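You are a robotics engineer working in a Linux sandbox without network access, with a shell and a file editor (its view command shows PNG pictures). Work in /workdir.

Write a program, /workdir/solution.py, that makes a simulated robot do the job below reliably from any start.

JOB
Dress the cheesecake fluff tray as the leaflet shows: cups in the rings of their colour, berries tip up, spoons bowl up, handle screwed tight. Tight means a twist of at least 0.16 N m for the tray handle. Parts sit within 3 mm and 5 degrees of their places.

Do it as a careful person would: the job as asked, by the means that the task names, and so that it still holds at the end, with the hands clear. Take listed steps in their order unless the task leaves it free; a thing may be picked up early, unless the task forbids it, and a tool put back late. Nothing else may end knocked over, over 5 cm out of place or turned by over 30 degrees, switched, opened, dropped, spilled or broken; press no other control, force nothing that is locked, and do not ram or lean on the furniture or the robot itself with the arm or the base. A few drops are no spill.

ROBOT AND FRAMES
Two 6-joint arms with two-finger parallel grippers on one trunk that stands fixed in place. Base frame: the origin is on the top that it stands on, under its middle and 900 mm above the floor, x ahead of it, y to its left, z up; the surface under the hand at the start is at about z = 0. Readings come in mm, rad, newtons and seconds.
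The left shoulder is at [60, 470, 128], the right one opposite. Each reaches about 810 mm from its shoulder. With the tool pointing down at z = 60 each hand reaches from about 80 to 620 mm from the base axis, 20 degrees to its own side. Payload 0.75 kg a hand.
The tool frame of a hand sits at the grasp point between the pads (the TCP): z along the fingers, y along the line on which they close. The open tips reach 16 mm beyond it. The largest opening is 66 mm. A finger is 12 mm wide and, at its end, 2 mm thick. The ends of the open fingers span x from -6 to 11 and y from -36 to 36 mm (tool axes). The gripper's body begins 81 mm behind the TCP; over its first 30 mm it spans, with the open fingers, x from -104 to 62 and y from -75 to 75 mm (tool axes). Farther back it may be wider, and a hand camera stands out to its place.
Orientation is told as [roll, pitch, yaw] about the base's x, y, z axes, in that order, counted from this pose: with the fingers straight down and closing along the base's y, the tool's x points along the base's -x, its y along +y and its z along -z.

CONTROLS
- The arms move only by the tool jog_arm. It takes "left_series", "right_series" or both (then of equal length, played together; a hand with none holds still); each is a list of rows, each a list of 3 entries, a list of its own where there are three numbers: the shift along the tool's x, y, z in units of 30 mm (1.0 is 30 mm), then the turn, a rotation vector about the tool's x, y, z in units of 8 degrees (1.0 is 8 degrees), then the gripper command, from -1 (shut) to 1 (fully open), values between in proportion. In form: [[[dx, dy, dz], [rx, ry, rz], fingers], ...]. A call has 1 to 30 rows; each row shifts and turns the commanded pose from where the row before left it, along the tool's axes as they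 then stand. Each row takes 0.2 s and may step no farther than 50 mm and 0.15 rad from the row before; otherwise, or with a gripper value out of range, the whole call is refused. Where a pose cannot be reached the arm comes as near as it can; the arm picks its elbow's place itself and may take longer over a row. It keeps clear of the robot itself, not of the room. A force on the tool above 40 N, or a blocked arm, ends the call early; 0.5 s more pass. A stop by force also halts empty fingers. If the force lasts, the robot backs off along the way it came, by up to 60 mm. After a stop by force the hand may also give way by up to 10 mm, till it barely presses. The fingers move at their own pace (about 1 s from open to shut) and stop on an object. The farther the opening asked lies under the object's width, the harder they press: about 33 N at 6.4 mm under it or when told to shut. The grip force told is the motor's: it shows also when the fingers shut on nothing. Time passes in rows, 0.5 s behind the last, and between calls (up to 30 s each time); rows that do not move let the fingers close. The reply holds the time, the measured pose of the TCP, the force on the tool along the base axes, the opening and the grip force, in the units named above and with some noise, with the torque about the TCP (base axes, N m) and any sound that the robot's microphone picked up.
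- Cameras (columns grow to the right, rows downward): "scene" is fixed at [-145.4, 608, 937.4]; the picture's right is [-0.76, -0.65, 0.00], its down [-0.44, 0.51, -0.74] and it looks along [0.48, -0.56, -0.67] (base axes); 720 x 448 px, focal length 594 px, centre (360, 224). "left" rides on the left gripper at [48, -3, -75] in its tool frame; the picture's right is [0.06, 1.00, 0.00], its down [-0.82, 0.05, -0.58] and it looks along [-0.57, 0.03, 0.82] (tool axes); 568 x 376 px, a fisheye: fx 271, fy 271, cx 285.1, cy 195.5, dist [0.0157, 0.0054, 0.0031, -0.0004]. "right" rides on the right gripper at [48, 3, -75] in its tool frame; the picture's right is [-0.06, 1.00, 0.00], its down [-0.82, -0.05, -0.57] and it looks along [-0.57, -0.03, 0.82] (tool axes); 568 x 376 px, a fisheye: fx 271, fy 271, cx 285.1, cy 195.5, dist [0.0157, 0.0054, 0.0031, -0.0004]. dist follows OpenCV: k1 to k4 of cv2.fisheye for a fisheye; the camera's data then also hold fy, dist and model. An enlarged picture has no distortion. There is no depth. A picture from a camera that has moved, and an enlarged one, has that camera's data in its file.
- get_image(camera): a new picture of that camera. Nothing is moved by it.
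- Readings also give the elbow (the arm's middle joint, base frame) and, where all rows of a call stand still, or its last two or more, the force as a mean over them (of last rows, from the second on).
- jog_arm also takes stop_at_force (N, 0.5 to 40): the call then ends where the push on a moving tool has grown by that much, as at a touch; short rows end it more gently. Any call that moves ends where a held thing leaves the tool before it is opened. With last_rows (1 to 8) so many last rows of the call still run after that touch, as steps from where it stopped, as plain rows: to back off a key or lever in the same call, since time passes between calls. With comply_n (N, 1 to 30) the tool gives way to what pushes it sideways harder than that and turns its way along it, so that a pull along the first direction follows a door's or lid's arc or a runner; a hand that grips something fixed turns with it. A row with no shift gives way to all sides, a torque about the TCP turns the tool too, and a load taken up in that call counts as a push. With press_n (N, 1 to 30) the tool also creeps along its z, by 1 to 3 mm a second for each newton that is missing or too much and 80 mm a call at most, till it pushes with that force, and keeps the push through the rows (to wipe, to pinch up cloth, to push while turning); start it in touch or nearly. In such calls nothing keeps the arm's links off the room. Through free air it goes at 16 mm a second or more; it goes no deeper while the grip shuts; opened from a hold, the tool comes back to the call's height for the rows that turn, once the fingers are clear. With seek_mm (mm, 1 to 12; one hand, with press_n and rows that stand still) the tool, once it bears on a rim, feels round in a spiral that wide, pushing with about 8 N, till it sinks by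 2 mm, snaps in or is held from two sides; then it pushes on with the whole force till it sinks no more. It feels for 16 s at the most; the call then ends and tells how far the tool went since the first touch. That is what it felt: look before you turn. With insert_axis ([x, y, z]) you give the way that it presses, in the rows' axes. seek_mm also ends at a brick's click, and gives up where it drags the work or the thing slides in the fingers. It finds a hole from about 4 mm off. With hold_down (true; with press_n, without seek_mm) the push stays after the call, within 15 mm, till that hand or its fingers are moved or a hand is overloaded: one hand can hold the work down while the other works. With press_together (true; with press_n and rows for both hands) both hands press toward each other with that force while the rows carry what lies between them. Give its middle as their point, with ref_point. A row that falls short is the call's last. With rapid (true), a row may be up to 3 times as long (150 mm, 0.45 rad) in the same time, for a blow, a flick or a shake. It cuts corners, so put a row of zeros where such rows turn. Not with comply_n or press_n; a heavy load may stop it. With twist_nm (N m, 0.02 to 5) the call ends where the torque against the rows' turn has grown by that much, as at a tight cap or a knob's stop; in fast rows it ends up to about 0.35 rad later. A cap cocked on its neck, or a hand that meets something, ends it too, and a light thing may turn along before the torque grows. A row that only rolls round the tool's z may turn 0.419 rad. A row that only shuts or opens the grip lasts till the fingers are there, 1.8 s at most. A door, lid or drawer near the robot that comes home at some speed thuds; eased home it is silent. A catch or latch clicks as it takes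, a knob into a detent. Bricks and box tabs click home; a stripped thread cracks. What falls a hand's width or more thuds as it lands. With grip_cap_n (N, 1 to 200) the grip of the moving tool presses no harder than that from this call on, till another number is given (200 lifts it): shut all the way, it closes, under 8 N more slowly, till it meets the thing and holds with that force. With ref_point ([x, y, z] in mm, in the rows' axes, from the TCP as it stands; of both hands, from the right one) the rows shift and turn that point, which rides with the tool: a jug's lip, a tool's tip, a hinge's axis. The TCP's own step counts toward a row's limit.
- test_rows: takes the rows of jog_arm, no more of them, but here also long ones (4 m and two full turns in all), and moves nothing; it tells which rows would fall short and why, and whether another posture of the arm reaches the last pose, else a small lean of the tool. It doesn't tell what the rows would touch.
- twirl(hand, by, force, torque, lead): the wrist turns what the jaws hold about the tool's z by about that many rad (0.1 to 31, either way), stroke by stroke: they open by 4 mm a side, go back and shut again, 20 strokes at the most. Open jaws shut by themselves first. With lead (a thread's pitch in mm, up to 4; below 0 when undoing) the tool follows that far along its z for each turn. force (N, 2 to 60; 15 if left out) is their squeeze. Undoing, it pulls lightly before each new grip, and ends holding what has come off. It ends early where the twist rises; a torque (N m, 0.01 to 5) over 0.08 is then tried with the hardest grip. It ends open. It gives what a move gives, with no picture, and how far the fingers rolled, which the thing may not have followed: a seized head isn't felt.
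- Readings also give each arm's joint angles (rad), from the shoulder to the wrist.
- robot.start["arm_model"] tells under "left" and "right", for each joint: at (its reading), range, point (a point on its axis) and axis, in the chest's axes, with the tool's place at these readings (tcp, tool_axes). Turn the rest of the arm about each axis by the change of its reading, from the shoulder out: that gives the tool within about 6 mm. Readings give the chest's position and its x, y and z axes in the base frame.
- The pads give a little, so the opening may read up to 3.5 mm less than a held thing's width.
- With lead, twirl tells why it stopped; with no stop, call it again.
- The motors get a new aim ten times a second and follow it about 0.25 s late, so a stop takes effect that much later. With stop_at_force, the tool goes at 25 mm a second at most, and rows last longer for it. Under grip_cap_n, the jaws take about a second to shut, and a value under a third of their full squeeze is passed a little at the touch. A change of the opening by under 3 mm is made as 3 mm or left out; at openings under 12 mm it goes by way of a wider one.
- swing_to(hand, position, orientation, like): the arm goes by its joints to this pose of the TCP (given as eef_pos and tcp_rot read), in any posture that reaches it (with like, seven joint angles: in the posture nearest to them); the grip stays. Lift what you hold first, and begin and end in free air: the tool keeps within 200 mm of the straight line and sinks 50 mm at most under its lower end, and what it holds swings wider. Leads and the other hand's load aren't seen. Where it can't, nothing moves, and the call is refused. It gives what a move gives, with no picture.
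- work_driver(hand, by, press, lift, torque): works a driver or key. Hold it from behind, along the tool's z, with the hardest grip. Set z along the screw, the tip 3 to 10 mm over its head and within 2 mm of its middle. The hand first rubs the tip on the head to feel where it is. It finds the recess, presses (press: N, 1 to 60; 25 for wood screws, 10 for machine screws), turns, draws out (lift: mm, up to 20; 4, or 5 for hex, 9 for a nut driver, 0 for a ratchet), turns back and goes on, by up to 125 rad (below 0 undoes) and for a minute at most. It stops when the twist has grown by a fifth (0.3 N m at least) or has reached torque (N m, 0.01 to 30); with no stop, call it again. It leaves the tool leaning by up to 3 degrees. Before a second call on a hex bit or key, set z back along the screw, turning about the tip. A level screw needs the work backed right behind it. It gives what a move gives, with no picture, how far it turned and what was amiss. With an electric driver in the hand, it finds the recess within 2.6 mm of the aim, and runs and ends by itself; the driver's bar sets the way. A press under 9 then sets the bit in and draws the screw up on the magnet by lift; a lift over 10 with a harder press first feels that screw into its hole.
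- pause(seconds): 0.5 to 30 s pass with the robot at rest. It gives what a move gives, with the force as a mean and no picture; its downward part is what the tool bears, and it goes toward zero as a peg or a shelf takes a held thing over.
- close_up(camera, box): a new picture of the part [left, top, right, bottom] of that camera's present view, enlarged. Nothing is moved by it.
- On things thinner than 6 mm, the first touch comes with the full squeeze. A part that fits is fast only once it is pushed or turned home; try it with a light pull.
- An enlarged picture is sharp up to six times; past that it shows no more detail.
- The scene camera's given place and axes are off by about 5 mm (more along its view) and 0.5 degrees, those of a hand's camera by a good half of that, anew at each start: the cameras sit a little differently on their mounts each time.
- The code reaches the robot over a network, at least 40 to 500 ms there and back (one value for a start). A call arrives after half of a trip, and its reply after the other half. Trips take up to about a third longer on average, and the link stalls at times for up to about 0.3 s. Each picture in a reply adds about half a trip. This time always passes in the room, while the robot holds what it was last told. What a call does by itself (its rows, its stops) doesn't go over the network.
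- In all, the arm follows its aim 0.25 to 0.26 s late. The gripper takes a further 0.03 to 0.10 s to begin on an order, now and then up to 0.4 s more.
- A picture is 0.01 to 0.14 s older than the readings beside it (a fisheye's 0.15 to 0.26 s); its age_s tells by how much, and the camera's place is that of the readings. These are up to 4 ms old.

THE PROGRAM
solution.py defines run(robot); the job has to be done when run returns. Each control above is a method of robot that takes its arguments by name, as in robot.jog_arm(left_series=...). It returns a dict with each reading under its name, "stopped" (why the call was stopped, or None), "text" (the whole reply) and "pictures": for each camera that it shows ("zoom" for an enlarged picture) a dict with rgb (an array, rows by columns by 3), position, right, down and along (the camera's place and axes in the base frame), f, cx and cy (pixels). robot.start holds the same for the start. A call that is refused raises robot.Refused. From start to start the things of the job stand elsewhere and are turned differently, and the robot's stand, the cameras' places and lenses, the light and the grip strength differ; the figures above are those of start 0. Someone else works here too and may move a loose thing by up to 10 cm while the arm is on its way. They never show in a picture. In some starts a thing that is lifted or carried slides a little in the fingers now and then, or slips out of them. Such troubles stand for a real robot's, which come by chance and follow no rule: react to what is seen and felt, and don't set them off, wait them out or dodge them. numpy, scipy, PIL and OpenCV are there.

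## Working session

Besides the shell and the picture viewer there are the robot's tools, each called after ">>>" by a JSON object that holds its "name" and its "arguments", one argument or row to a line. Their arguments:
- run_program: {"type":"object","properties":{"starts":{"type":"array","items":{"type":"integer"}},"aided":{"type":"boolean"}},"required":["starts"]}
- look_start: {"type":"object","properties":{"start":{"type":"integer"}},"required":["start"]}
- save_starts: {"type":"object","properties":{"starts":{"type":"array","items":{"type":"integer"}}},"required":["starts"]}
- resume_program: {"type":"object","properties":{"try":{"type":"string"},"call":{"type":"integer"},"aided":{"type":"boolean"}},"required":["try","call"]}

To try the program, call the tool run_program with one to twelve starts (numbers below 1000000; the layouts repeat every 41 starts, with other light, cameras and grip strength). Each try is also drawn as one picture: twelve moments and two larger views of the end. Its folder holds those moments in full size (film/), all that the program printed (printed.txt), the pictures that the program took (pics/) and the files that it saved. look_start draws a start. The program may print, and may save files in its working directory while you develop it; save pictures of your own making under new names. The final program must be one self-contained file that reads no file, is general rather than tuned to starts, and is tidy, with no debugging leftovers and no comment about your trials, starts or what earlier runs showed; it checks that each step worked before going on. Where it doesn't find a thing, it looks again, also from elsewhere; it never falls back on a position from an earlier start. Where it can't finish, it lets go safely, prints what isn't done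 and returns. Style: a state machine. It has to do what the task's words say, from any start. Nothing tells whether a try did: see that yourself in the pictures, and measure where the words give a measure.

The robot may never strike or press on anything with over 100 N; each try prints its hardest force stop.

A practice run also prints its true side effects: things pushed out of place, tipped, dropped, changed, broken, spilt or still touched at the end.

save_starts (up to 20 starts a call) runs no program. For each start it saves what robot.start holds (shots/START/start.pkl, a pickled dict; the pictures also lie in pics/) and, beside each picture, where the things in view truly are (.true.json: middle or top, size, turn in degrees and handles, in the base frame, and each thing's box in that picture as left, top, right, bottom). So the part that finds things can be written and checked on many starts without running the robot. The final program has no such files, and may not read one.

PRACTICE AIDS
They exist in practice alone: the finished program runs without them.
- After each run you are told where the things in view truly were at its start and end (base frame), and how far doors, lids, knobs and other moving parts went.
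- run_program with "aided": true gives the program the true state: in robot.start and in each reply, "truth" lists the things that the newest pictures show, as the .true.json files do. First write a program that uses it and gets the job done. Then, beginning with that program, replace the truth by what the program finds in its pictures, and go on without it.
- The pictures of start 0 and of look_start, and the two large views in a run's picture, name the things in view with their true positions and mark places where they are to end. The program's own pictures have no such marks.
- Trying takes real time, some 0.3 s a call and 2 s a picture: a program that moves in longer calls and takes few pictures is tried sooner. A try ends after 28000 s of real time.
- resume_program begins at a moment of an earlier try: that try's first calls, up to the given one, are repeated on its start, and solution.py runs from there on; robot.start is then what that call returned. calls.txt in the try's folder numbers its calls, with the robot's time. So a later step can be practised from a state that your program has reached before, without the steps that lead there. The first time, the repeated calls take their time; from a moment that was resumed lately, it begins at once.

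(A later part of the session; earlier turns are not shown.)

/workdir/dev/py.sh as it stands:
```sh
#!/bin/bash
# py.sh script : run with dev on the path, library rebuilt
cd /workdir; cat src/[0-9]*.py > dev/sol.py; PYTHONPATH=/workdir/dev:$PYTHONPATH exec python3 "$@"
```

```bash
cd /workdir && sed -n 1,380p src/70_job.py
```

```text
# ---------------------------------------------------------------- the job

class Job:
    """The state machine. Each state is a method that gives the next state, or None at the end."""

    SURVEYS = 3
    ATTEMPTS = 10       # tries with one part
    SEARCHES = 5        # searches in a row for one part
    INSPECTIONS = 16
    TROUBLES = 60
    # azimuth from the arm's side and tilt of the hand in degrees, its distance back and its height
    SURVEY_POSES = [(0, 0, 0, 250), (90, 0, 40, 220), (55, 15, 60, 220), (90, 30, 50, 200), (30, 30, 40, 200),
                    (55, 45, 20, 190), (140, 0, 0, 220), (200, -25, 0, 240), (120, 0, 20, 220), (55, 20, 70, 260)]

    def __init__(self, robot):
        self.robot = robot
        self.arms = [Arm(robot, "right"), Arm(robot, "left")]
        self.table = None
        self.part = self.seat = None    # the part being handled and its seat; no seat while it is set aside
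        self.grasp = self.goal = None   # the tool's pose on the part, and the part's pose where it is to go
        self.held = None                # the part's pose on the tool while it is held
        self.barred = set()             # (seat, part) for which there is no way as things stand
        self.unseen = set()             # the kinds of part that were handled since the last inspection
        self.surveys = self.inspections = self.troubles = 0
        self.engaged = False            # whether the working hand is down at its part
        self.tray_doubted = self.tray_confirmed = self.tight = False

    def run(self):
        state = self.survey
        while state:
            try:
                state = state()
            except (Trouble, self.robot.Refused, np.linalg.LinAlgError) as trouble:
                print("In %s: %s." % (state.__name__, trouble))
                self.troubles, self.tray_doubted = self.troubles + 1, isinstance(trouble, TrayMoved)
                state = None if state == self.finish else self.recover if self.troubles < self.TROUBLES else self.finish
        self.report()

    # ---- moving about

    def other(self, arm):
        return self.arms[arm is self.arms[0]]

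    def by_distance(self, point):
        return sorted(self.arms, key=lambda arm: span(arm.chain.shoulder, point))

    def try_go(self, arm, goal):
        """Moves the hand, with what it holds, clear of everything to a pose. Tells whether there was a way."""
        spheres, load, other = hand_spheres(arm.opening), [], self.other(arm)
        if self.held is not None:
            load = [self.part]
            if arm is self.part.arm:
                spheres = np.vstack([spheres, carried(self.held, self.part.spheres())])
        body = np.vstack([carried(other.pose, IDLE_HAND), arm_spheres(other.chain, other.angles)])
        if self.table and self.table.parts:
            room = Room(BOARD, self.table.posts(*load), body)
        else:
            room = Room(BOARD + 95, spheres=body)
        poses = room.route(arm, goal, spheres)
        if poses:
            arm.move(*poses)
        return bool(poses)

    def go(self, arm, goal):
        if not self.try_go(arm, goal):
            raise Trouble("no clear way for the %s hand" % arm.side)

    def park(self, arm):
        pose = hand_at(np.array([300.0, arm.sign * 370.0, 300.0]), -0.4 * arm.sign, 0.0)
        if span(arm.pose[:3, 3], pose[:3, 3]) > 20 or arm.pose[2, 3] < 280:
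            self.go(arm, pose)

    def call_in(self, arm):
        """Sends the other arm out of this one's way."""
        self.park(self.other(arm))

    def face(self, arm, point, turn, slant, distance):
        """Turns a hand's camera on a point, at this slant or as near to it as the arm reaches. Tells if it could.

        turn is the azimuth from the line between the shoulder and the point; angles are in degrees.
        """
        self.call_in(arm)
        azimuth = bearing(point - arm.chain.shoulder) + arm.sign * np.radians(turn)
        return any(self.try_go(arm, vantage(arm, point, azimuth, np.radians(slant + more), distance + farther))
                   for more in (0, 7, 14, 22, 30) for farther in (0, 45))

    def watch(self, arm, point, stations):
        """Pictures of a point from those stations (turn, slant, distance) that can be reached."""
        return [arm.look() for station in stations if self.face(arm, point, *station)]

    # ---- getting to know the place

    def survey(self):
        """Finds the tray, calibrates each arm on it and takes stock of the parts on that arm's side."""
        self.table, self.surveys = None, self.surveys + 1
        tray, sightings, views = self.find_tray(self.arms), {}, {}
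        for arm in self.arms:
            sightings[arm], views[arm] = self.sight_from_all_round(arm, tray)
            tray = self.calibrate(sightings, views, tray)
        overviews = {arm: self.overview(arm, tray, [(-30, 240), (70, 320), (-30, 330)]) for arm in self.arms[::-1]}
        self.table = Table(tray, [arm.posed(view) for arm in self.arms for view in views[arm] + overviews[arm]])
        for kind in (Cup, Berry, Handle, Spoon):
            self.take_stock(kind, overviews)
        if len(self.table.parts) < len(self.table.seats) and self.surveys < self.SURVEYS:
            return self.survey
        return self.choose

    def find_tray(self, arms):
        """The tray's pose, up to a sixth of a turn."""
        for (x, y), arm in product([(320, 0), (320, 130), (320, -130), (400, 0), (320, 260), (320, -260)], arms):
            if self.face(arm, np.array([x, y, DECK]), 20, 15, 280):
                view = arm.look()
                pose = spot_tray(view)
                if pose is not None:
                    pose, _, share = fit_tray(view, pose)
                    if share > 0.3:
                        return frame(view.hit(view.project(pose[:3, 3]), DECK), upright(pose)[:3, :3])
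        raise Trouble("the tray is not to be seen")

    def sight_from_all_round(self, arm, tray):
        """Sightings of the tray from many postures of an arm, and the pictures taken for them."""
        self.call_in(arm)
        sightings, views = [], []
        for azimuth, tilt, back, height in self.SURVEY_POSES:
            azimuth = -arm.sign * np.radians(azimuth)
            place = np.array([tray[0, 3] - 20, tray[1, 3] + arm.sign * 50, height]) - heading(azimuth) * back
            inward = unit((arm.chain.shoulder - place) * [1, 1, 0])
            if not any(self.try_go(arm, frame(place + more * inward, hand_rotation(azimuth, np.radians(tilt))))
                       for more in (0, 35, 70)):
                continue
            views.append(arm.look())
            seen = spot_tray(views[-1])
            if seen is not None:
                seen, information, share = fit_tray(views[-1], turned_like(seen, tray))
                if share > 0.4:
                    sightings.append(sighting(views[-1], tray, seen, information))
                    arm.chain.calibrate(sightings, None)
        if len(sightings) < 5:
            raise Trouble("the %s camera saw too little of the tray" % arm.side)
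        return sightings, views

    def calibrate(self, sightings, views, tray):
        """Fits the arms' errors to their sightings. Gives the tray's pose when the shoulders are where they belong."""
        seen, due = ([arm.chain.shoulder * [1, 1, 0] for arm in sightings],
                     [arm.chain.points[1] * [1, 1, 0] for arm in sightings])
        turn = rot(UP * (bearing(due[-1] - due[0]) - bearing(seen[-1] - seen[0])))
        move = frame(np.mean(due, 0), turn) @ frame(-np.mean(seen, 0))
        for arm in sightings:
            sightings[arm] = [(angles, move @ pose, weight) for angles, pose, weight in sightings[arm]]
            misfits = arm.chain.calibrate(sightings[arm], fit_fingers(views[arm], arm.chain.mount))
            if np.sum(misfits > 6) > 1:
                raise Trouble("the %s camera's views of the tray disagree" % arm.side)
        return move @ tray

    def overview(self, arm, tray, places):
        """Pictures of the arm's side of the board from places (ahead, aside) of the tray."""
        self.call_in(arm)
        places = [np.array([tray[0, 3] + ahead, tray[1, 3] + arm.sign * aside, 320]) for ahead, aside in places]
        return [arm.look() for place in places
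                if any(self.try_go(arm, frame(place - [back, 0, 0], hand_rotation(0.0, np.radians(tilt))))
                       for back, tilt in ((0, -10), (20, -3), (45, 5)))]

    def take_stock(self, kind, overviews):
        """Adds the parts of one kind to the table, with more pictures from elsewhere while some are missing."""
        table = self.table
        for more in ([], [(20, 190), (60, 260)], [(-90, 280), (20, 400)]):
            found = []
            for arm, views in overviews.items():
                views += self.overview(arm, table.tray, more) if more else []
                centre = np.array([table.board[0, 3], table.tray[1, 3] + arm.sign * 280, BOARD])
                seen = [(score, pose, views) for score, pose in table.find_standing(kind, views, centre, (165, 180))]
                if kind.stand:
                    seen = self.look_closer(arm, kind, [pose for score, pose, _ in seen[:8] if score > 0.3])
                found += [(score, kind(arm, pose), shown) for score, pose, shown in seen if score > kind.sure]
            found = [entry[1:] for entry in sorted(found, key=lambda entry: -entry[0])[:kind.count]]
            if len(found) == kind.count:
                break
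        table.parts += [part for part, _ in found]
        for part, views in found if kind.stand else []:
            table.stands.append((kind.stand, part.pose))
            part.pose = table.leaning(part, views)
        if kind is Cup:
            tints = [tint(views, apply(part.pose, FLUFF)) for part, views in found]
            for (part, _), flavour in zip(found, flavours(tints)):
                part.flavour = flavour

    def look_closer(self, arm, kind, poses):
        """(score, pose, pictures) for slim parts in their stands, from enlarged pictures."""
        found = []
        while poses:
            group = [pose for pose in poses if span(pose[:3, 3], poses[0][:3, 3]) < 190]
            poses = [pose for pose in poses if span(pose[:3, 3], poses[0][:3, 3]) >= 190]
            points = [apply(pose, UP * height) for pose in group for height in (0, kind.shape.height)]
            views = [arm.look_at(points) for turn in (0, -35) if self.face(arm, np.mean(points, 0), turn, 32, 250)]
            found += [(score, pose, views) for score, pose in self.table.rate(kind, views, group, stand=True)]
        return found

    # ---- choosing and planning

    def choose(self):
        """Picks the next seat in the leaflet's order and the part for it, or the step that is due."""
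        table = self.table
        for self.part in table.parts:
            if self.part.lost and self.part.searches < self.SEARCHES:
                return self.search
        for kind in (Cup, Spoon, Berry, Handle):
            pairs = [(seat, part) for seat in table.seats for part in table.parts
                     if seat.kind is kind and table.is_open(seat, part) and (seat, part) not in self.barred
                     and not part.lost and part.attempts < self.ATTEMPTS]
            if pairs:
                self.seat, self.part = min(pairs, key=self.urgency)
                return self.approach if self.part.seat or self.table.on_tray(self.part.middle) else self.glance
            if kind in (Cup, Berry) and kind in self.unseen and self.inspections < self.INSPECTIONS:
                return self.inspect
        self.seat, self.part = table.seats[-1], table.seats[-1].part
        if self.seat.done and not self.tight and self.part.attempts < self.ATTEMPTS:
            self.part.attempts += 1
            return self.screw
        return self.inspect if self.unseen and self.inspections < self.INSPECTIONS else self.finish

    def urgency(self, pair):
        """Parts that lie on the tray come first and go to the nearest seat; then the farthest seat is served."""
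        seat, part = pair
        spot, shoulder = self.table.spot(seat), part.arm.chain.shoulder
        if self.table.on_tray(part.middle):
            return 0, span(part.middle, spot), 0
        return 1 + part.tipped, -round(span(spot, shoulder)), span(part.middle, shoulder)

    def plans(self):
        """(arm, grasp, seat, goal): ways to take the part and set it down with the hand clear, the best first.

        A fallen part that cannot go straight to its seat is stood up on the board, or else laid down there better.
        """
        part, table = self.part, self.table
        room = Room(BOARD, table.posts(part))
        if self.seat.offset is not None:
            put, grasp = self.seat.put
            if room.along(part.way_in(table.tray @ put @ grasp), hand_spheres(part.opening)) > 0:
                part.pose = table.tray @ put
                yield part.arm, grasp, self.seat, shifted(part.pose, -self.seat.offset)
            self.seat.offset = None
        ways = [(self.seat, self.seated_goals)]
        if part.tipped:
            ways = [(None, self.standing_goals) if part.stands_alone else ways[0], (None, self.lying_goals)]
        for part.opening in part.openings:
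            grasps = {}
            for arm in self.by_distance(part.middle):
                takes = room.postures(arm, part.grasps(), part.opening, part.way_in)
                grasps[arm] = [invert(part.pose) @ tool for _, tool in islice(takes, 120 if part.tipped else 40)]
            for (seat, goals), arm in product(ways, grasps):
                for grasp in grasps[arm]:
                    goal = self.best_goal(arm, grasp, seat, goals(arm, grasp))
                    if goal is not None:
                        yield arm, grasp, seat, goal

    def seated_goals(self, arm, grasp):
        """(penalty, pose) for the part in its seat."""
        part = self.part
        poses = [spun(part.pose, turn) for turn in ((0, np.pi) if part.shape.flat else part.azimuths)]
        return [(0.0, self.table.seated(self.seat, pose)) for pose in poses]

    def standing_goals(self, arm, grasp):
        """(penalty, pose) for the part standing at a free place, leaning no more than it will right itself from."""
        if abs(grasp[2, 1]) > 0.15:
            return []
        shape = self.part.shape
        return [(0.5 * abs(angle), shape.resting(rot(UP * turn) @ rot(grasp[:3, 1] * np.radians(angle)), place))
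                for place in self.table.free_places(self.part, arm.chain.shoulder)
                for turn in Part.azimuths[::2] for angle in (0, -7, 7, -13, 13)]

    def lying_goals(self, arm, grasp):
        """(penalty, pose) for the part as it lies now, but at a free place and best with its top toward the arm."""
        part = self.part
        return [(6 * abs(turn), part.shape.resting(rot(UP * (angle + turn)) @ part.pose[:3, :3], place))
                for place in self.table.free_places(part, arm.chain.shoulder)
                for angle in [bearing(arm.chain.shoulder - place) - bearing(part.pose[:3, 2])]
                for turn in np.radians(np.arange(-160, 181, 20))]

    def best_goal(self, arm, grasp, seat, goals):
        """The goal that suits the hand best, or None."""
        part = self.part
        room = Room(BOARD, self.table.posts(part, seat and seat.rests_on and seat.rests_on.part))
        puts = room.postures(arm, [(penalty, goal @ grasp, goal) for penalty, goal in goals], part.opening,
                             lambda tool: [shifted(tool, UP * part.over)] + part.way_in(tool))
        return next((goal for _, _, goal in puts), None)

    # ---- one part after the other

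    def glance(self):
        """Looks down on the part on the way to it, to see that it and the things round it are where they were."""
        point = self.part.middle
        views = self.watch(self.by_distance(point)[0], point, [(0, 16, 280)])
        return self.approach if self.roll_call(views) else self.choose

    def roll_call(self, views, *without):
        """Notes which loose parts the pictures ought to show and do not. Tells whether all were there."""
        table, missing = self.table, []
        for part in table.parts:
            near = [view for view in views if np.linalg.norm(view.eye - part.middle) < 360]
            if near and not (part.lost or part.seat or part.stand or part in without):
                pivot, doubt = frame(part.middle), covariance([3, 3, 1], 0.01)
                seen, score, shown = observe(near, [(part.shape, part.pose)], pivot, doubt, table.solids(part))
                if shown > 0.7 and score < 0.7 * part.sure:
                    missing.append(part)
                elif score > part.sure and span(seen[:3, 3], part.middle) > 4:
                    part.pose = shifted(part.pose, (seen[:3, 3] - part.middle) * [1, 1, 0])
        for part in missing:
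            self.lose(part)
        return not missing

    def approach(self):
        """Brings the open hand near the part and sees exactly where it stands."""
        part, table, due = self.part, self.table, self.seat
        for arm, grasp, seat, goal in islice(self.plans(), 6):
            self.call_in(arm)
            if abs(arm.opening - part.opening) > 2:
                arm.set_opening(part.opening)
            if self.try_go(arm, part.way_in(part.pose @ grasp)[0]):
                part.arm, self.grasp, self.seat, self.goal = arm, grasp, seat, goal
                break
        else:
            self.barred |= {(seat, part) for seat in table.seats if part.tipped or seat is due}
            return self.choose
        part.attempts += 1
        if due.offset is not None:
            return self.grip
        view = self.picture_of(part.pose)
        if not self.sight_part(view):
            self.lose(part)
        if not self.roll_call([view], part) or part.lost:
            return self.choose
        way = part.way_in(part.pose @ self.grasp)
        return self.grip if Room(BOARD, table.posts(part)).along(way, hand_spheres(part.opening)) > -1 else self.choose

    def sight_part(self, view):
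        """Corrects the part's pose by a picture from the hand that hovers over it. Tells whether that shows it."""
        part, table, pose = self.part, self.table, self.part.pose
        others, doubt = table.solids(part), covariance([2.5, 2.5, 1.3], [0.01, 0.01, 0])
        if part.seat:
            seen = self.sight_seat(part.seat, part.arm.look())
            pose, doubt = seen @ pose, covariance([2.0, 2.0, 0.5], [0.01, 0.01, 0])
            if part.stand:
                part.pose = pose
                return True
        elif part.tipped:
            doubt = covariance(2.0, 0.07)
        stands = [stand for stand in table.stands if span(stand[1][:3, 3], pose[:3, 3]) < 6 and not part.tipped]
        if stands:
            others = [solid for solid in others if span(solid[1][:3, 3], pose[:3, 3]) > 6]
        pivot = frame(apply(pose, UP * part.waist * part.tipped))
        fit = Fit(view, [(part.shape, pose)] + stands, pivot, doubt, others)
        if fit.score > part.sure:
            pose = fit.pose @ invert(pivot) @ pose
            part.pose = frame(pose[:3, 3], part.pose[:3, :3]) if lean(pose) < np.radians(4) else pose
        return fit.score > part.sure

    def picture_of(self, pose):
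        """A picture from the working hand of the part at this pose."""
        arm = self.part.arm
        return arm.look() if isinstance(self.part, Cup) else arm.look_at(self.part.shape.corners(pose), 45)

    def sight_seat(self, seat, view, insist=False):
        """The move from where a seat is believed to where the working hand's camera sees it."""
        part, table = self.part, self.table
        spot = table.spot(seat)
        held = [(part.shape, part.pose if self.held is None else view.hand @ self.held)]
        seen = table.sight_tray(view, spot, part, held=held)
        if seen is None and insist:
            raise TrayMoved("the tray is not where it was")
        seen = np.eye(4) if seen is None else seen
        if seat.kind is Spoon:
            sleeve = frame(apply(seen, spot - UP * 0.5))
            others = [(shape, seen @ pose) for shape, pose in table.things(part)] + held
            view = part.arm.look_at(apply(sleeve, UP * SLEEVE.height))
            fit = Fit(view, [(SLEEVE, sleeve)], sleeve, covariance([0.8, 0.8, 0.2], 0.001), others)
            if fit.score > 0.4:
                seen = fit.pose @ invert(sleeve) @ seen
        return seen

    def grip(self):
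```

```bash
cd /workdir && sed -n 381,740p src/70_job.py; cat dev/build.sh dev/drop_a.py
```

```text
        """Takes the part and lifts it; by very little if it only has to be shifted in its seat."""
        part, arm = self.part, self.part.arm
        grasp, self.engaged = part.pose @ self.grasp, True
        arm.move(*part.way_in(grasp)[1:], stride=12)
        arm.settle(grasp, within=(0.7, 0.7, 1.2))
        arm.set_opening(0, part.force)
        held = invert(arm.pose) @ part.pose
        self.held = shifted(held, [0, -apply(held @ self.grasp, PINCH)[1], 0])
        slight = part.seat and part.seat.offset is not None
        if part.seat:
            part.seat.vacate()
        if not part.widths[0] < arm.opening < part.widths[1]:
            self.held = None
            self.lose(part)
            raise Trouble("the fingers did not close on the %s" % part.name)
        if slight:
            return self.touch_down
        arm.move(arm.aimed(shifted(grasp, UP * part.lift)), stride=10)
        return self.carry

    def holds(self):
        return self.held is not None and self.part.arm.opening > self.part.widths[0] / 2

    def check_hold(self):
        if not self.holds():
            raise Trouble("the fingers do not hold the %s" % self.part.name)

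    def carry(self):
        """Brings the part over its goal and aims it there, from high and again from low."""
        part, arm = self.part, self.part.arm
        self.check_hold()
        if not self.try_go(arm, shifted(self.goal, UP * part.over) @ invert(self.held)):
            return self.set_aside if self.seat else self.let_go
        if not self.seat:
            return self.let_go
        if not self.aim() and part.stands_alone:
            print("The %s is not in the fingers as it was taken." % part.name)
            return self.set_aside
        self.hold_at(part.low, (1.2, 1.2, 3.0))
        self.aim()
        return self.lower

    def aim(self):
        """Sees how the part sits in the fingers and where its seat lies. Tells whether the part was made out."""
        part, arm, seat = self.part, self.part.arm, self.seat
        self.check_hold()
        view = self.picture_of(arm.pose @ self.held)
        pose, pinch = view.hand @ self.held, frame(apply(view.hand, PINCH))
        doubt = covariance(*part.slide, rot(UP * bearing(facing(view.hand))))
        fits = (Fit(view, [(part.shape, pose)], pinch, doubt * growth ** 2, self.table.solids(part))
                for growth in (1.0, 2.5))
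        fit = next((fit for fit in fits if fit.score > part.sure), None)
        if fit:
            self.held = invert(view.hand) @ fit.pose @ invert(pinch) @ pose
        seen = self.sight_seat(seat, view if isinstance(part, Cup) else arm.look(), not self.tray_confirmed)
        aside = part.probe * (0, 1, -1, 2, -2)[seat.blocked % 5] * facing(view.hand)
        self.goal = frame(apply(seen, self.table.spot(seat)) + seat.bias + aside, self.goal[:3, :3])
        return fit is not None

    def hold_at(self, height, within):
        """Brings the part's foot to rest at a height over its goal."""
        arm, foot = self.part.arm, self.held[:3, 3]
        target = shifted(self.goal, UP * height) @ invert(self.held)
        if np.linalg.norm(arm.miss(target, foot) / within) > 1:
            arm.move(arm.aimed(target, foot), stride=12)
            arm.settle(target, foot, within)

    def sink_to(self, height):
        """Lowers the part slowly toward a height over its goal. Tells how far above that it stays."""
        arm, foot = self.part.arm, self.held[:3, 3]
        target = shifted(self.goal, UP * height) @ invert(self.held)
        arm.move(arm.aimed(target, foot), stride=4.5, free=False)
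        return arm.miss(target, foot)[2]

    def lower(self):
        """Lowers the part into its seat, and makes sure that it goes in."""
        part = self.part
        self.hold_at(part.low, (0.6, 0.6, 2.5))
        for height in np.linspace(part.low, part.near, 2 + int(part.low / 20))[1:]:
            if self.sink_to(height) > 3.5:
                self.seat.blocked += 1
                raise Trouble("the %s does not go into its seat" % part.name)
        return self.touch_down

    def touch_down(self):
        """Trues the part up just over its place and sets it down; a berry again if the hand drifts on the way."""
        part, arm, foot = self.part, self.part.arm, self.held[:3, 3]
        put = shifted(self.goal, UP * part.near) @ invert(self.held)
        for _ in range(3 if isinstance(part, Berry) else 1):
            arm.settle(put, foot, (0.5, 0.9, 2.5) if part.stand else (0.7, 0.7, 1.8), tries=4, free=False)
            for step in range(4 if part.stand else 1):
                if self.sink_to(part.depth - 3 * step) > 1.6:
                    break
            if span(apply(arm.pose, foot), self.goal[:3, 3]) < 0.9:
                break
        if part.stand:
            arm.move(shifted(arm.pose, -UP * 0.3), free=False)
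        return self.release

    def release(self):
        part, seat = self.part, self.seat
        self.check_hold()
        part.pose = self.table.seated(seat, self.goal)
        seat.take(part)
        seat.put = invert(self.table.tray) @ part.arm.pose @ self.held, invert(self.held)
        self.unseen.add(type(part))
        self.open_and_withdraw()
        return self.check

    def open_and_withdraw(self):
        part, arm = self.part, self.part.arm
        self.held, self.engaged = None, False
        self.barred.clear()
        arm.set_opening(part.opening)
        arm.move(*part.way_in(arm.pose)[1::-1], stride=12)

    def check(self):
        """Looks whether the part sits as it should; if not it is taken up again."""
        part, seat = self.part, self.seat
        wide = part.arm.look()
        view = wide if isinstance(part, Cup) else self.picture_of(part.pose)
        if self.judge(seat, [view.moved(invert(self.sight_seat(seat, wide)))], bool(part.stand))[0] < part.sure:
            self.lose(part)
        self.tray_confirmed = False
        return self.choose

    def judge(self, seat, views, closely):
        """Notes whether pictures in the tray's frame show a seat's part well placed.

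        Gives the score of its fit and how much of it the pictures should show.
        """
        part, table = seat.part, self.table
        place, others = table.seated(seat, part.pose), table.solids(part)
        pose = likeliest(views, part.shape, part.rests(place), others, 1.2)
        pose, score, shown = observe(views, [(part.shape, pose)], pose, covariance(*part.play), others, (0.4, 0.001))
        if score > part.sure:
            offset, standing = part.offset(pose, upright(place)), lean(pose) < np.radians(4.2)
            seat.done = standing and np.linalg.norm(offset) < (part.tolerance if closely else 7.0)
            seat.offset = offset if closely and standing and part.stands_alone and seat.put and not seat.done else None
            if not part.stand and (closely or not seat.done):
                part.pose = upright(pose) if standing else pose
            if not seat.done:
                print("The %s sits %.1f mm off." % (seat, np.linalg.norm(offset)))
            if part.stand and not seat.done:
                seat.bias = np.clip(seat.bias + 0.5 * unit(offset), -1.2, 1.2)
        return score, shown

    def inspect(self):
        """Looks the whole tray over from both sides, and reopens the seats whose parts do not sit right."""
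        table, moves, views = self.table, [], {Cup: [], Spoon: [], Handle: []}
        self.inspections += 1
        centre = table.tray[:3, 3]
        spoons = [seat.part for seat in table.seats if seat.part and seat.kind is Spoon]
        for arm in sorted(self.arms, key=lambda arm: span(arm.pose[:3, 3], centre)):
            point = centre + UP * 60 + 30 * unit((arm.chain.shoulder - centre) * [1, 1, 0])
            stations = [(40, 5, 180), (-20, 5, 180)]
            if spoons:
                askew = wrap(2 * (bearing(spoons[0].pose[:3, 1]) - bearing(point - arm.chain.shoulder))) / 2
                stations.append((arm.sign * np.degrees(askew), 45, 230))
            for station in stations:
                view = arm.look() if self.face(arm, point, *station) else None
                seen = table.sight_tray(view, centre, cups=False) if view else None
                if seen is not None:
                    moves.append(difference(seen @ table.tray, table.tray))
                    views[Cup if station[1] < 45 else Handle].append(view.moved(invert(seen)))
                    views[Spoon] += [arm.look_at(SPOON.corners(spoon.pose), 25).moved(invert(seen))
                                     for spoon in spoons if station[1] == 45]
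        if len(views[Cup]) < 2:
            raise TrayMoved("the tray is not where it was")
        views[Berry], views[Handle] = views[Cup], views[Handle] + views[Cup]
        for seat in table.seats:
            if seat.part:
                score, shown = self.judge(seat, views[seat.kind], closely=True)
                if shown > 0.6 and score < 0.75 * seat.kind.sure:
                    self.lose(seat.part)
        self.tight = self.tight and table.screwed_down()
        creep = np.median(moves, 0) * [1, 1, 0, 0, 0, 1]
        if np.linalg.norm(creep[:3]) + TRAY_RADIUS * abs(creep[5]) > 2.5:
            table.move_tray(nudge(table.tray, creep))
        self.unseen.clear()
        return self.choose

    # ---- the handle

    def screw(self):
        """Turns the handle down with a light grip, stroke by stroke, then tightens it with a firm one."""
        part, arm = self.part, self.part.arm
        self.call_in(arm)
        self.unseen.add(Handle)
        arm.set_opening(part.opening)
        azimuth, tilt = bearing(part.pose[:3, 3] - arm.chain.shoulder), np.radians(part.tilts[0])
        self.go(arm, part.way_in(hand_at(apply(part.pose, UP * part.pinch), azimuth, tilt))[0])
        knob = apply(self.sight_seat(self.seat, arm.look()), self.table.spot(self.seat)) + UP * (part.pinch - 2)

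        def cone(*angles):
            return [hand_at(knob, azimuth + np.radians(angle), tilt) for angle in angles]

        angle, self.engaged = 0, True
        arm.move(*part.way_in(*cone(angle))[1:], stride=12)
        for stroke in range(18):
            arm.move(*cone(*np.arange(angle, 55, 10), 55))
            arm.settle(*cone(55), within=(0.7, 0.7, 2.0), tries=3)
            angle = -55
            arm.set_opening(0, 8 if stroke < 11 else 200)
            if not 24 < arm.opening < part.widths[1]:
                raise Trouble("the fingers did not close on the handle's knob")
            if stroke < 11:
                arm.move(*cone(*np.arange(50, -56, -5)), free=False)
            else:
                for angle in range(45, -56, -10):
                    arm.move(*cone(angle + 5, angle), free=False)
                    self.tight = arm.twist() > (0.27 if stroke < 14 else 0.22)
                    if self.tight:
                        break
            if self.tight:
                break
            arm.set_opening(part.opening)
        self.open_and_withdraw()
        return self.choose

    # ---- when something goes wrong

    def lose(self, part):
        print("The %s is not where it should be." % part.name)
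        if part.seat:
            part.seat.vacate()
        part.lost = True

    def search(self):
        """Looks for a part that is not where it was: round that place first, then along the whole board."""
        part, table = self.part, self.table
        regions = [(part.middle, 150)] + sorted([(table.tray[:3, 3] + [0, aside, 0], 190) for aside in (0, -260, 260)],
                                                key=lambda region: span(region[0], part.middle))
        centre, reach = regions[part.searches % len(regions)]
        centre, part.searches = np.r_[centre[:2], DECK], part.searches + 1
        arms = self.by_distance(centre)[:1 + (span(centre, table.tray[:3, 3]) < 200)]
        views = [view for arm in arms
                 for view in self.watch(arm, centre, [(45, 18, 260), (0, 5, 260), (-45, 18, 260)])]
        self.roll_call(views)
        for score, pose in table.find_anywhere(part, views, centre, reach)[:3] if views else []:
            if score > 0.7 * part.sure and self.examine(pose):
                self.barred.clear()
                break
        return self.choose

    def examine(self, pose):
        """Takes a closer look for the lost part, or another of its kind, about this pose. Tells if it is there."""
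        part, table = self.part, self.table
        middle, views = apply(pose, UP * part.shape.height / 2), []
        for arm in self.by_distance(middle)[:1 + table.on_tray(middle)]:
            views += [arm.look_at(part.shape.corners(pose), 25)
                      for station in ((50, 30, 190), (0, 5, 190), (-45, 30, 190)) if self.face(arm, middle, *station)]
        found = table.rate(type(part), views, [pose], tipped=True)
        if found and isinstance(part, Berry):
            found = table.rate(Berry, views, [table.turn_berry(views, apply(found[0][1], UP * part.waist))], True)
        if not found or found[0][0] < part.sure:
            return False
        pose = table.at_rest(part.shape, found[0][1])
        if isinstance(part, Cup):
            hue = tint(views, apply(pose, FLUFF * [0.5, 0.5, 0.8]))
            part = min((cup for cup in table.parts if cup.lost and isinstance(cup, Cup)),
                       key=lambda cup: np.linalg.norm(hue - FLAVOURS[cup.flavour]))
        part.pose, part.lost, part.searches = pose, False, 0
        for seat in table.seats:
            if table.is_open(seat, part) and not part.tipped and np.linalg.norm(pose[:3, 3] - table.spot(seat)) < 8:
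                seat.take(part)
                seat.done, part.pose = True, table.seated(seat, pose)
                self.unseen.add(seat.kind)
        return True

    def locate_tray(self):
        """Finds the tray anew with a free hand."""
        table = self.table
        arms = self.arms if self.held is None else [self.other(self.part.arm)]
        centre = table.tray[:3, 3]
        views = self.watch(arms[0], centre, [(20, 15, 280)])
        if not any(table.sight_tray(view, centre, cups=False) is not None for view in views):
            table.move_tray(turned_like(self.find_tray(arms), table.tray))
        self.tray_confirmed = True
        self.barred.clear()
        if self.held is None:
            return self.choose
        self.call_in(self.part.arm)
        self.goal = frame(table.spot(self.seat), self.goal[:3, :3])
        return self.carry

    def set_aside(self):
        """Finds a free place on the board for the part in the hand."""
        part, grasp = self.part, invert(self.held)
        goal = self.best_goal(part.arm, grasp, None, self.standing_goals(part.arm, grasp))
        if goal is None:
            return self.let_go
        self.seat, self.goal = None, goal
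        return self.carry

    def let_go(self):
        """Lowers the part straight down till it rests on something, and leaves it to be looked at anew."""
        part, arm = self.part, self.part.arm
        self.goal = arm.pose @ self.held
        drop = part.shape.corners(self.goal)[:, 2].min() - BOARD
        with suppress(Trouble):
            for height in np.r_[np.arange(-5, -drop, -5), -drop - 1.5]:
                if not self.holds() or self.sink_to(height) > 3.2:
                    break
        part.pose, part.lost = arm.pose @ self.held, True
        self.open_and_withdraw()
        return self.choose

    def recover(self):
        """Backs away from whatever went wrong, and tries again."""
        if self.table is None or not self.table.parts:
            return self.survey if self.surveys < self.SURVEYS else self.finish
        part, arm = self.part, self.part.arm
        if self.holds():
            part.attempts += 1
            if part.attempts > self.ATTEMPTS + 3:
                return self.let_go
            arm.move(shifted(arm.pose, UP * 15), stride=10, free=False)
            if self.seat and part.attempts > self.ATTEMPTS:
                return self.set_aside
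            return self.locate_tray if self.tray_doubted else self.carry
        at_tray = self.engaged and span(arm.pose[:3, 3], self.table.tray[:3, 3]) < TRAY_RADIUS + part.shape.height
        if self.held is not None:
            now = arm.pose @ self.held
            back = (part.pose[:3, 3] - now[:3, 3]) * [1, 1, 0]
            part.pose, part.lost = shifted(now, unit(back) * min(60, np.linalg.norm(back))), True
        if self.engaged:
            self.open_and_withdraw()
        if self.tray_doubted:
            return self.locate_tray
        return self.inspect if at_tray and self.inspections < self.INSPECTIONS else self.choose

    def finish(self):
        """Lets go of anything still held and takes the hands clear."""
        with suppress(Trouble):
            if self.held is not None:
                self.let_go()
            elif self.engaged:
                self.open_and_withdraw()
        for arm in self.arms:
            with suppress(Trouble):
                self.park(arm)

    def report(self):
        seats = self.table.seats if self.table else []
        undone = [str(seat) for seat in seats if not seat.done] + ["tightening the handle"] * (not self.tight)
        print("Not done: %s." % ", ".join(undone if seats else ["anything"]) if undone else "The tray is dressed.")


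def run(robot):
    Job(robot).run()
#!/bin/bash
# build.sh [extra files]  -> solution.py ; also dev/sol.py (library without extras)
cd /workdir; cat src/[0-9]*.py > dev/sol.py; cat src/[0-9]*.py "$@" > solution.py; python3 -m py_compile solution.py && rm -rf __pycache__


def prologue(job, tap):
    DROPS['berry'] = int(RNG.integers(0, 6))
```

```bash
cd /workdir && cat dev/trace.py && bash dev/build.sh dev/trace.py && bash dev/py.sh dev/lint.py 2>&1 | tail -5; ls tries 2>/dev/null | tail; ls
```

```text
# ---- development only: tracing
import pickle as _pickle, traceback as _tb, time as _time, io as _io
np.set_printoptions(precision=1, suppress=True, linewidth=220)
LOG = []; NOTES = []; SNAPS = []; T0 = _time.time()
class Tap:
    def __init__(s, robot): s.robot = robot; s.Refused = robot.Refused; s.start = s.strip('start', {}, robot.start, _time.time())
    def strip(s, name, k, r, t):
        r = dict(r)
        if name not in ('get_image', 'close_up', 'start'): r['pictures'] = {}
        LOG.append(dict(name=name, args=k, reply=r, t0=t - T0, t1=_time.time() - T0, cpu=_time.process_time())); r = dict(r); r.pop('truth', None); return r
    def __getattr__(s, name):
        def call(**k): t = _time.time(); return s.strip(name, k, getattr(s.robot, name)(**k), t)
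        return call
def note(*a):
    NOTES.append((len(LOG) - 1, ' '.join(str(np.round(x, 2)) if isinstance(x, (float, np.floating)) else str(x) for x in a)))
    with open('notes.txt', 'a') as f: f.write('%d %s\n' % NOTES[-1])
_print = print
def print(*a): note('>>', *a); _print('[%d]' % (len(LOG) - 1), *a)
def truth_near(name, p):
    for e in reversed(LOG):
        if e['name'] in ('get_image', 'close_up'):
            T = [t for t in e['reply'].get('truth') or [] if t['name'].endswith(name)]
            t = min(T, key=lambda t: np.linalg.norm(t['centre'] - p)) if T else None
            return t if t and np.linalg.norm(t['centre'] - p) < 25 else None
FITS = []; _init = Fit.__init__
def _fit(s, view, parts, pose, doubt, others=()):
    _init(s, view, parts, pose, doubt, others)
    if STATE[0] not in ('survey', 'search'):
        o = s.outline(); FITS.append(dict(n=view.n, state=STATE[0], pixels=o.pixels, score=s.score))
        if STATE[0] != 'roll': note('   fit', len(parts), '%.2f/%.2f' % (s.score, s.shown), difference(s.pose, pose) * [1, 1, 1, 57, 57, 57])
Fit.__init__ = _fit; STATE = ['']
_view = Arm._view
def _v(s, picture):
    v = _view(s, picture); v.n = len(LOG) - 1; LOG[-1]['view'] = dict(pose=v.pose, hand=v.hand, opening=v.opening, state=STATE[0], side=s.side, angles=v.angles); return v
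Arm._view = _v
class _Snap(_pickle.Pickler):
    def persistent_id(s, o):
        if isinstance(o, Tap): return ('robot',)
        if isinstance(o, View): return ('view', getattr(o, 'n', None))
        if isinstance(o, (Shape, type)):
            for k, v in globals().items():
                if v is o and not k.startswith('_'): return ('global', k)
        if isinstance(o, dict) and 'pictures' in o: return ('reply', {k: v for k, v in o.items() if k != 'pictures'})
    def reducer_override(s, o):
        if type(o).__module__ == __name__ and not isinstance(o, type): return object.__new__, (type(o),), o.__dict__
        return NotImplemented
def _snap(job, name):
    f = _io.BytesIO(); _Snap(f).dump(job); SNAPS.append((len(LOG) - 1, name, f.getvalue()))
def _wrap(name):
    f = getattr(Job, name)
    def g(job):
        STATE[0] = name; p = job.part; _snap(job, name); t = _time.process_time()
        note(name, p.name if p and name == 'approach' else '', p.pose[:3, 3] if p and name in ('approach', 'search') else '', '@%d' % (_time.time() - T0) if name in ('approach', 'finish', 'screw') else '')
        r = f(job); p = job.part; dt = _time.process_time() - t
        if dt > 4: note('   cpu', dt)
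        if name == 'survey': note('   tray', job.table.tray[:3, 3], [s.flavour for s in job.table.seats[:6]], ' '.join('%s%s(%d,%d%s)' % (q.name[:2], (q.flavour or '')[:1].upper(), *q.pose[:2, 3], ',%d/%.1f' % (np.degrees(bearing(q.pose[:3, 0])), np.degrees(q.pose[1, 2])) if q.stand else '') for q in job.table.parts))
        if name in ('grip',): note('   width', p.arm.opening, p.arm.reply[p.arm.side + '_grip_force'], 'tilt', np.degrees(np.arccos(-p.arm.pose[2, 2])))
        if name == 'touch_down' and job.held is not None: d = difference(p.arm.pose @ job.held, job.goal); note('   miss', d * [1, 1, 1, 57, 57, 57], p.arm.reply[p.arm.side + '_contact_force'])
        if name in ('check', 'search', 'approach'):
            t = truth_near(p.name, p.middle); note('   believed', p.middle, 'true', t and (t['centre'], t['yaw'], t['tilt']))
        return r
    g.__name__ = name; setattr(Job, name, g)
for _n in 'survey glance approach grip carry lower touch_down release check screw search recover finish inspect set_aside let_go locate_tray'.split():
    if hasattr(Job, _n): _wrap(_n)
_judge = Job.judge
def _j(job, seat, views, closely):
    p = seat.part; st = STATE[0]; STATE[0] = 'search' if st == 'inspect' else st; _observe = observe; got = []
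    def ob(*a, **k): got.append(_observe(*a, **k)); return got[-1]
    globals()['observe'] = ob
    try: r = _judge(job, seat, views, closely)
    finally: globals()['observe'] = _observe; STATE[0] = st
    pose, score, _ = got[0]; t = truth_near(p.name, p.middle); m = UP * p.shape.height / 2
    note('   judge', p.name[:2], job.table.spot(seat)[:2].round(), '%.2f' % score, apply(pose, m) - job.table.spot(seat) - m, '%.1f' % np.degrees(lean(pose)), 'true', t and (*t['centre'], t['tilt']))
    return r
Job.judge = _j
_roll = Job.roll_call
def _r(job, views, *a):
    st = STATE[0]; STATE[0] = 'roll'; _observe = observe; got = []
    def ob(*a, **k): got.append((a[1][0][1][:3, 3], _observe(*a, **k))); return got[-1][1]
    globals()['observe'] = ob
    try: r = _roll(job, views, *a)
    finally: globals()['observe'] = _observe; STATE[0] = st
    note('   roll', ' '.join('%.2f/%.1f' % g[1:] for p, g in got if g[2] > 0.5)); return r
Job.roll_call = _r
_examine = Job.examine
def _e(job, pose):
    r = _examine(job, pose); m = UP * job.part.shape.height / 2
    note('   examine', apply(pose, m), '%.0f' % np.degrees(lean(pose)), '->', r and (job.part.lost, job.part.middle, round(np.degrees(lean(job.part.pose))), round(np.degrees(bearing(job.part.pose[:3, 2]))))); return r
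Job.examine = _e
_any = Table.find_anywhere
def _a(table, *a):
    r = _any(table, *a); note('   candidates', ' '.join('%.2f(%d,%d,%d|%d)' % (s, *p[:3, 3], np.degrees(lean(p))) for s, p in r[:4])); return r
Table.find_anywhere = _a
DROPS = {}
_carry = Job.carry
def carry(job):
    p = job.part; k = DROPS.get(p.name)
    if k is not None and job.seat:
        DROPS[p.name] = k - 1
        if k == 0:
            arm = p.arm; room = Room(BOARD, job.table.posts(p)); sp = np.vstack([hand_spheres(arm.opening), carried(job.held, p.spheres())])
            way = [arm.pose] + (room.route(arm, shifted(job.goal, UP * p.over) @ invert(job.held), sp) or [])
            steps = [(i, q) for i, (a, b) in enumerate(zip(way, way[1:])) for q in between(a, b, 10)]
            i, q = steps[int(RNG.uniform(0.05, 1) * len(steps))]
            arm.move(*way[1:i + 1], q); arm.set_opening(min(65, arm.opening + 9), 200); arm.set_opening(0, 200)
            raise Trouble('TEST drop at %s' % (arm.pose @ job.held)[:3, 3])
    return _carry(job)
Job.carry = carry
def epilogue(job, tap):
    pass
def prologue(job, tap):
    pass
def run(robot):
    tap = Tap(robot); job = Job(tap)
    global RNG; RNG = np.random.default_rng(int(np.asarray(robot.start['pictures']['scene']['rgb'], int).sum()))
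    try: prologue(job, tap); job.run(); epilogue(job, tap)
    except BaseException: print(_tb.format_exc()[-1500:])
    _pickle.dump((LOG, FITS, SNAPS), open('log.pkl', 'wb'))
    W = {}
    for e in LOG: W.setdefault(e['name'], []).append(e['t1'] - e['t0'])
    print('wall %d cpu %d' % (_time.time() - T0, _time.process_time()), {k: (len(v), round(sum(v))) for k, v in W.items()})
undefined set()
unused [] []
attrs? set()
long []
data
dev
pics
runs
shots
solution.py
src
src_022
src_023
start0
```

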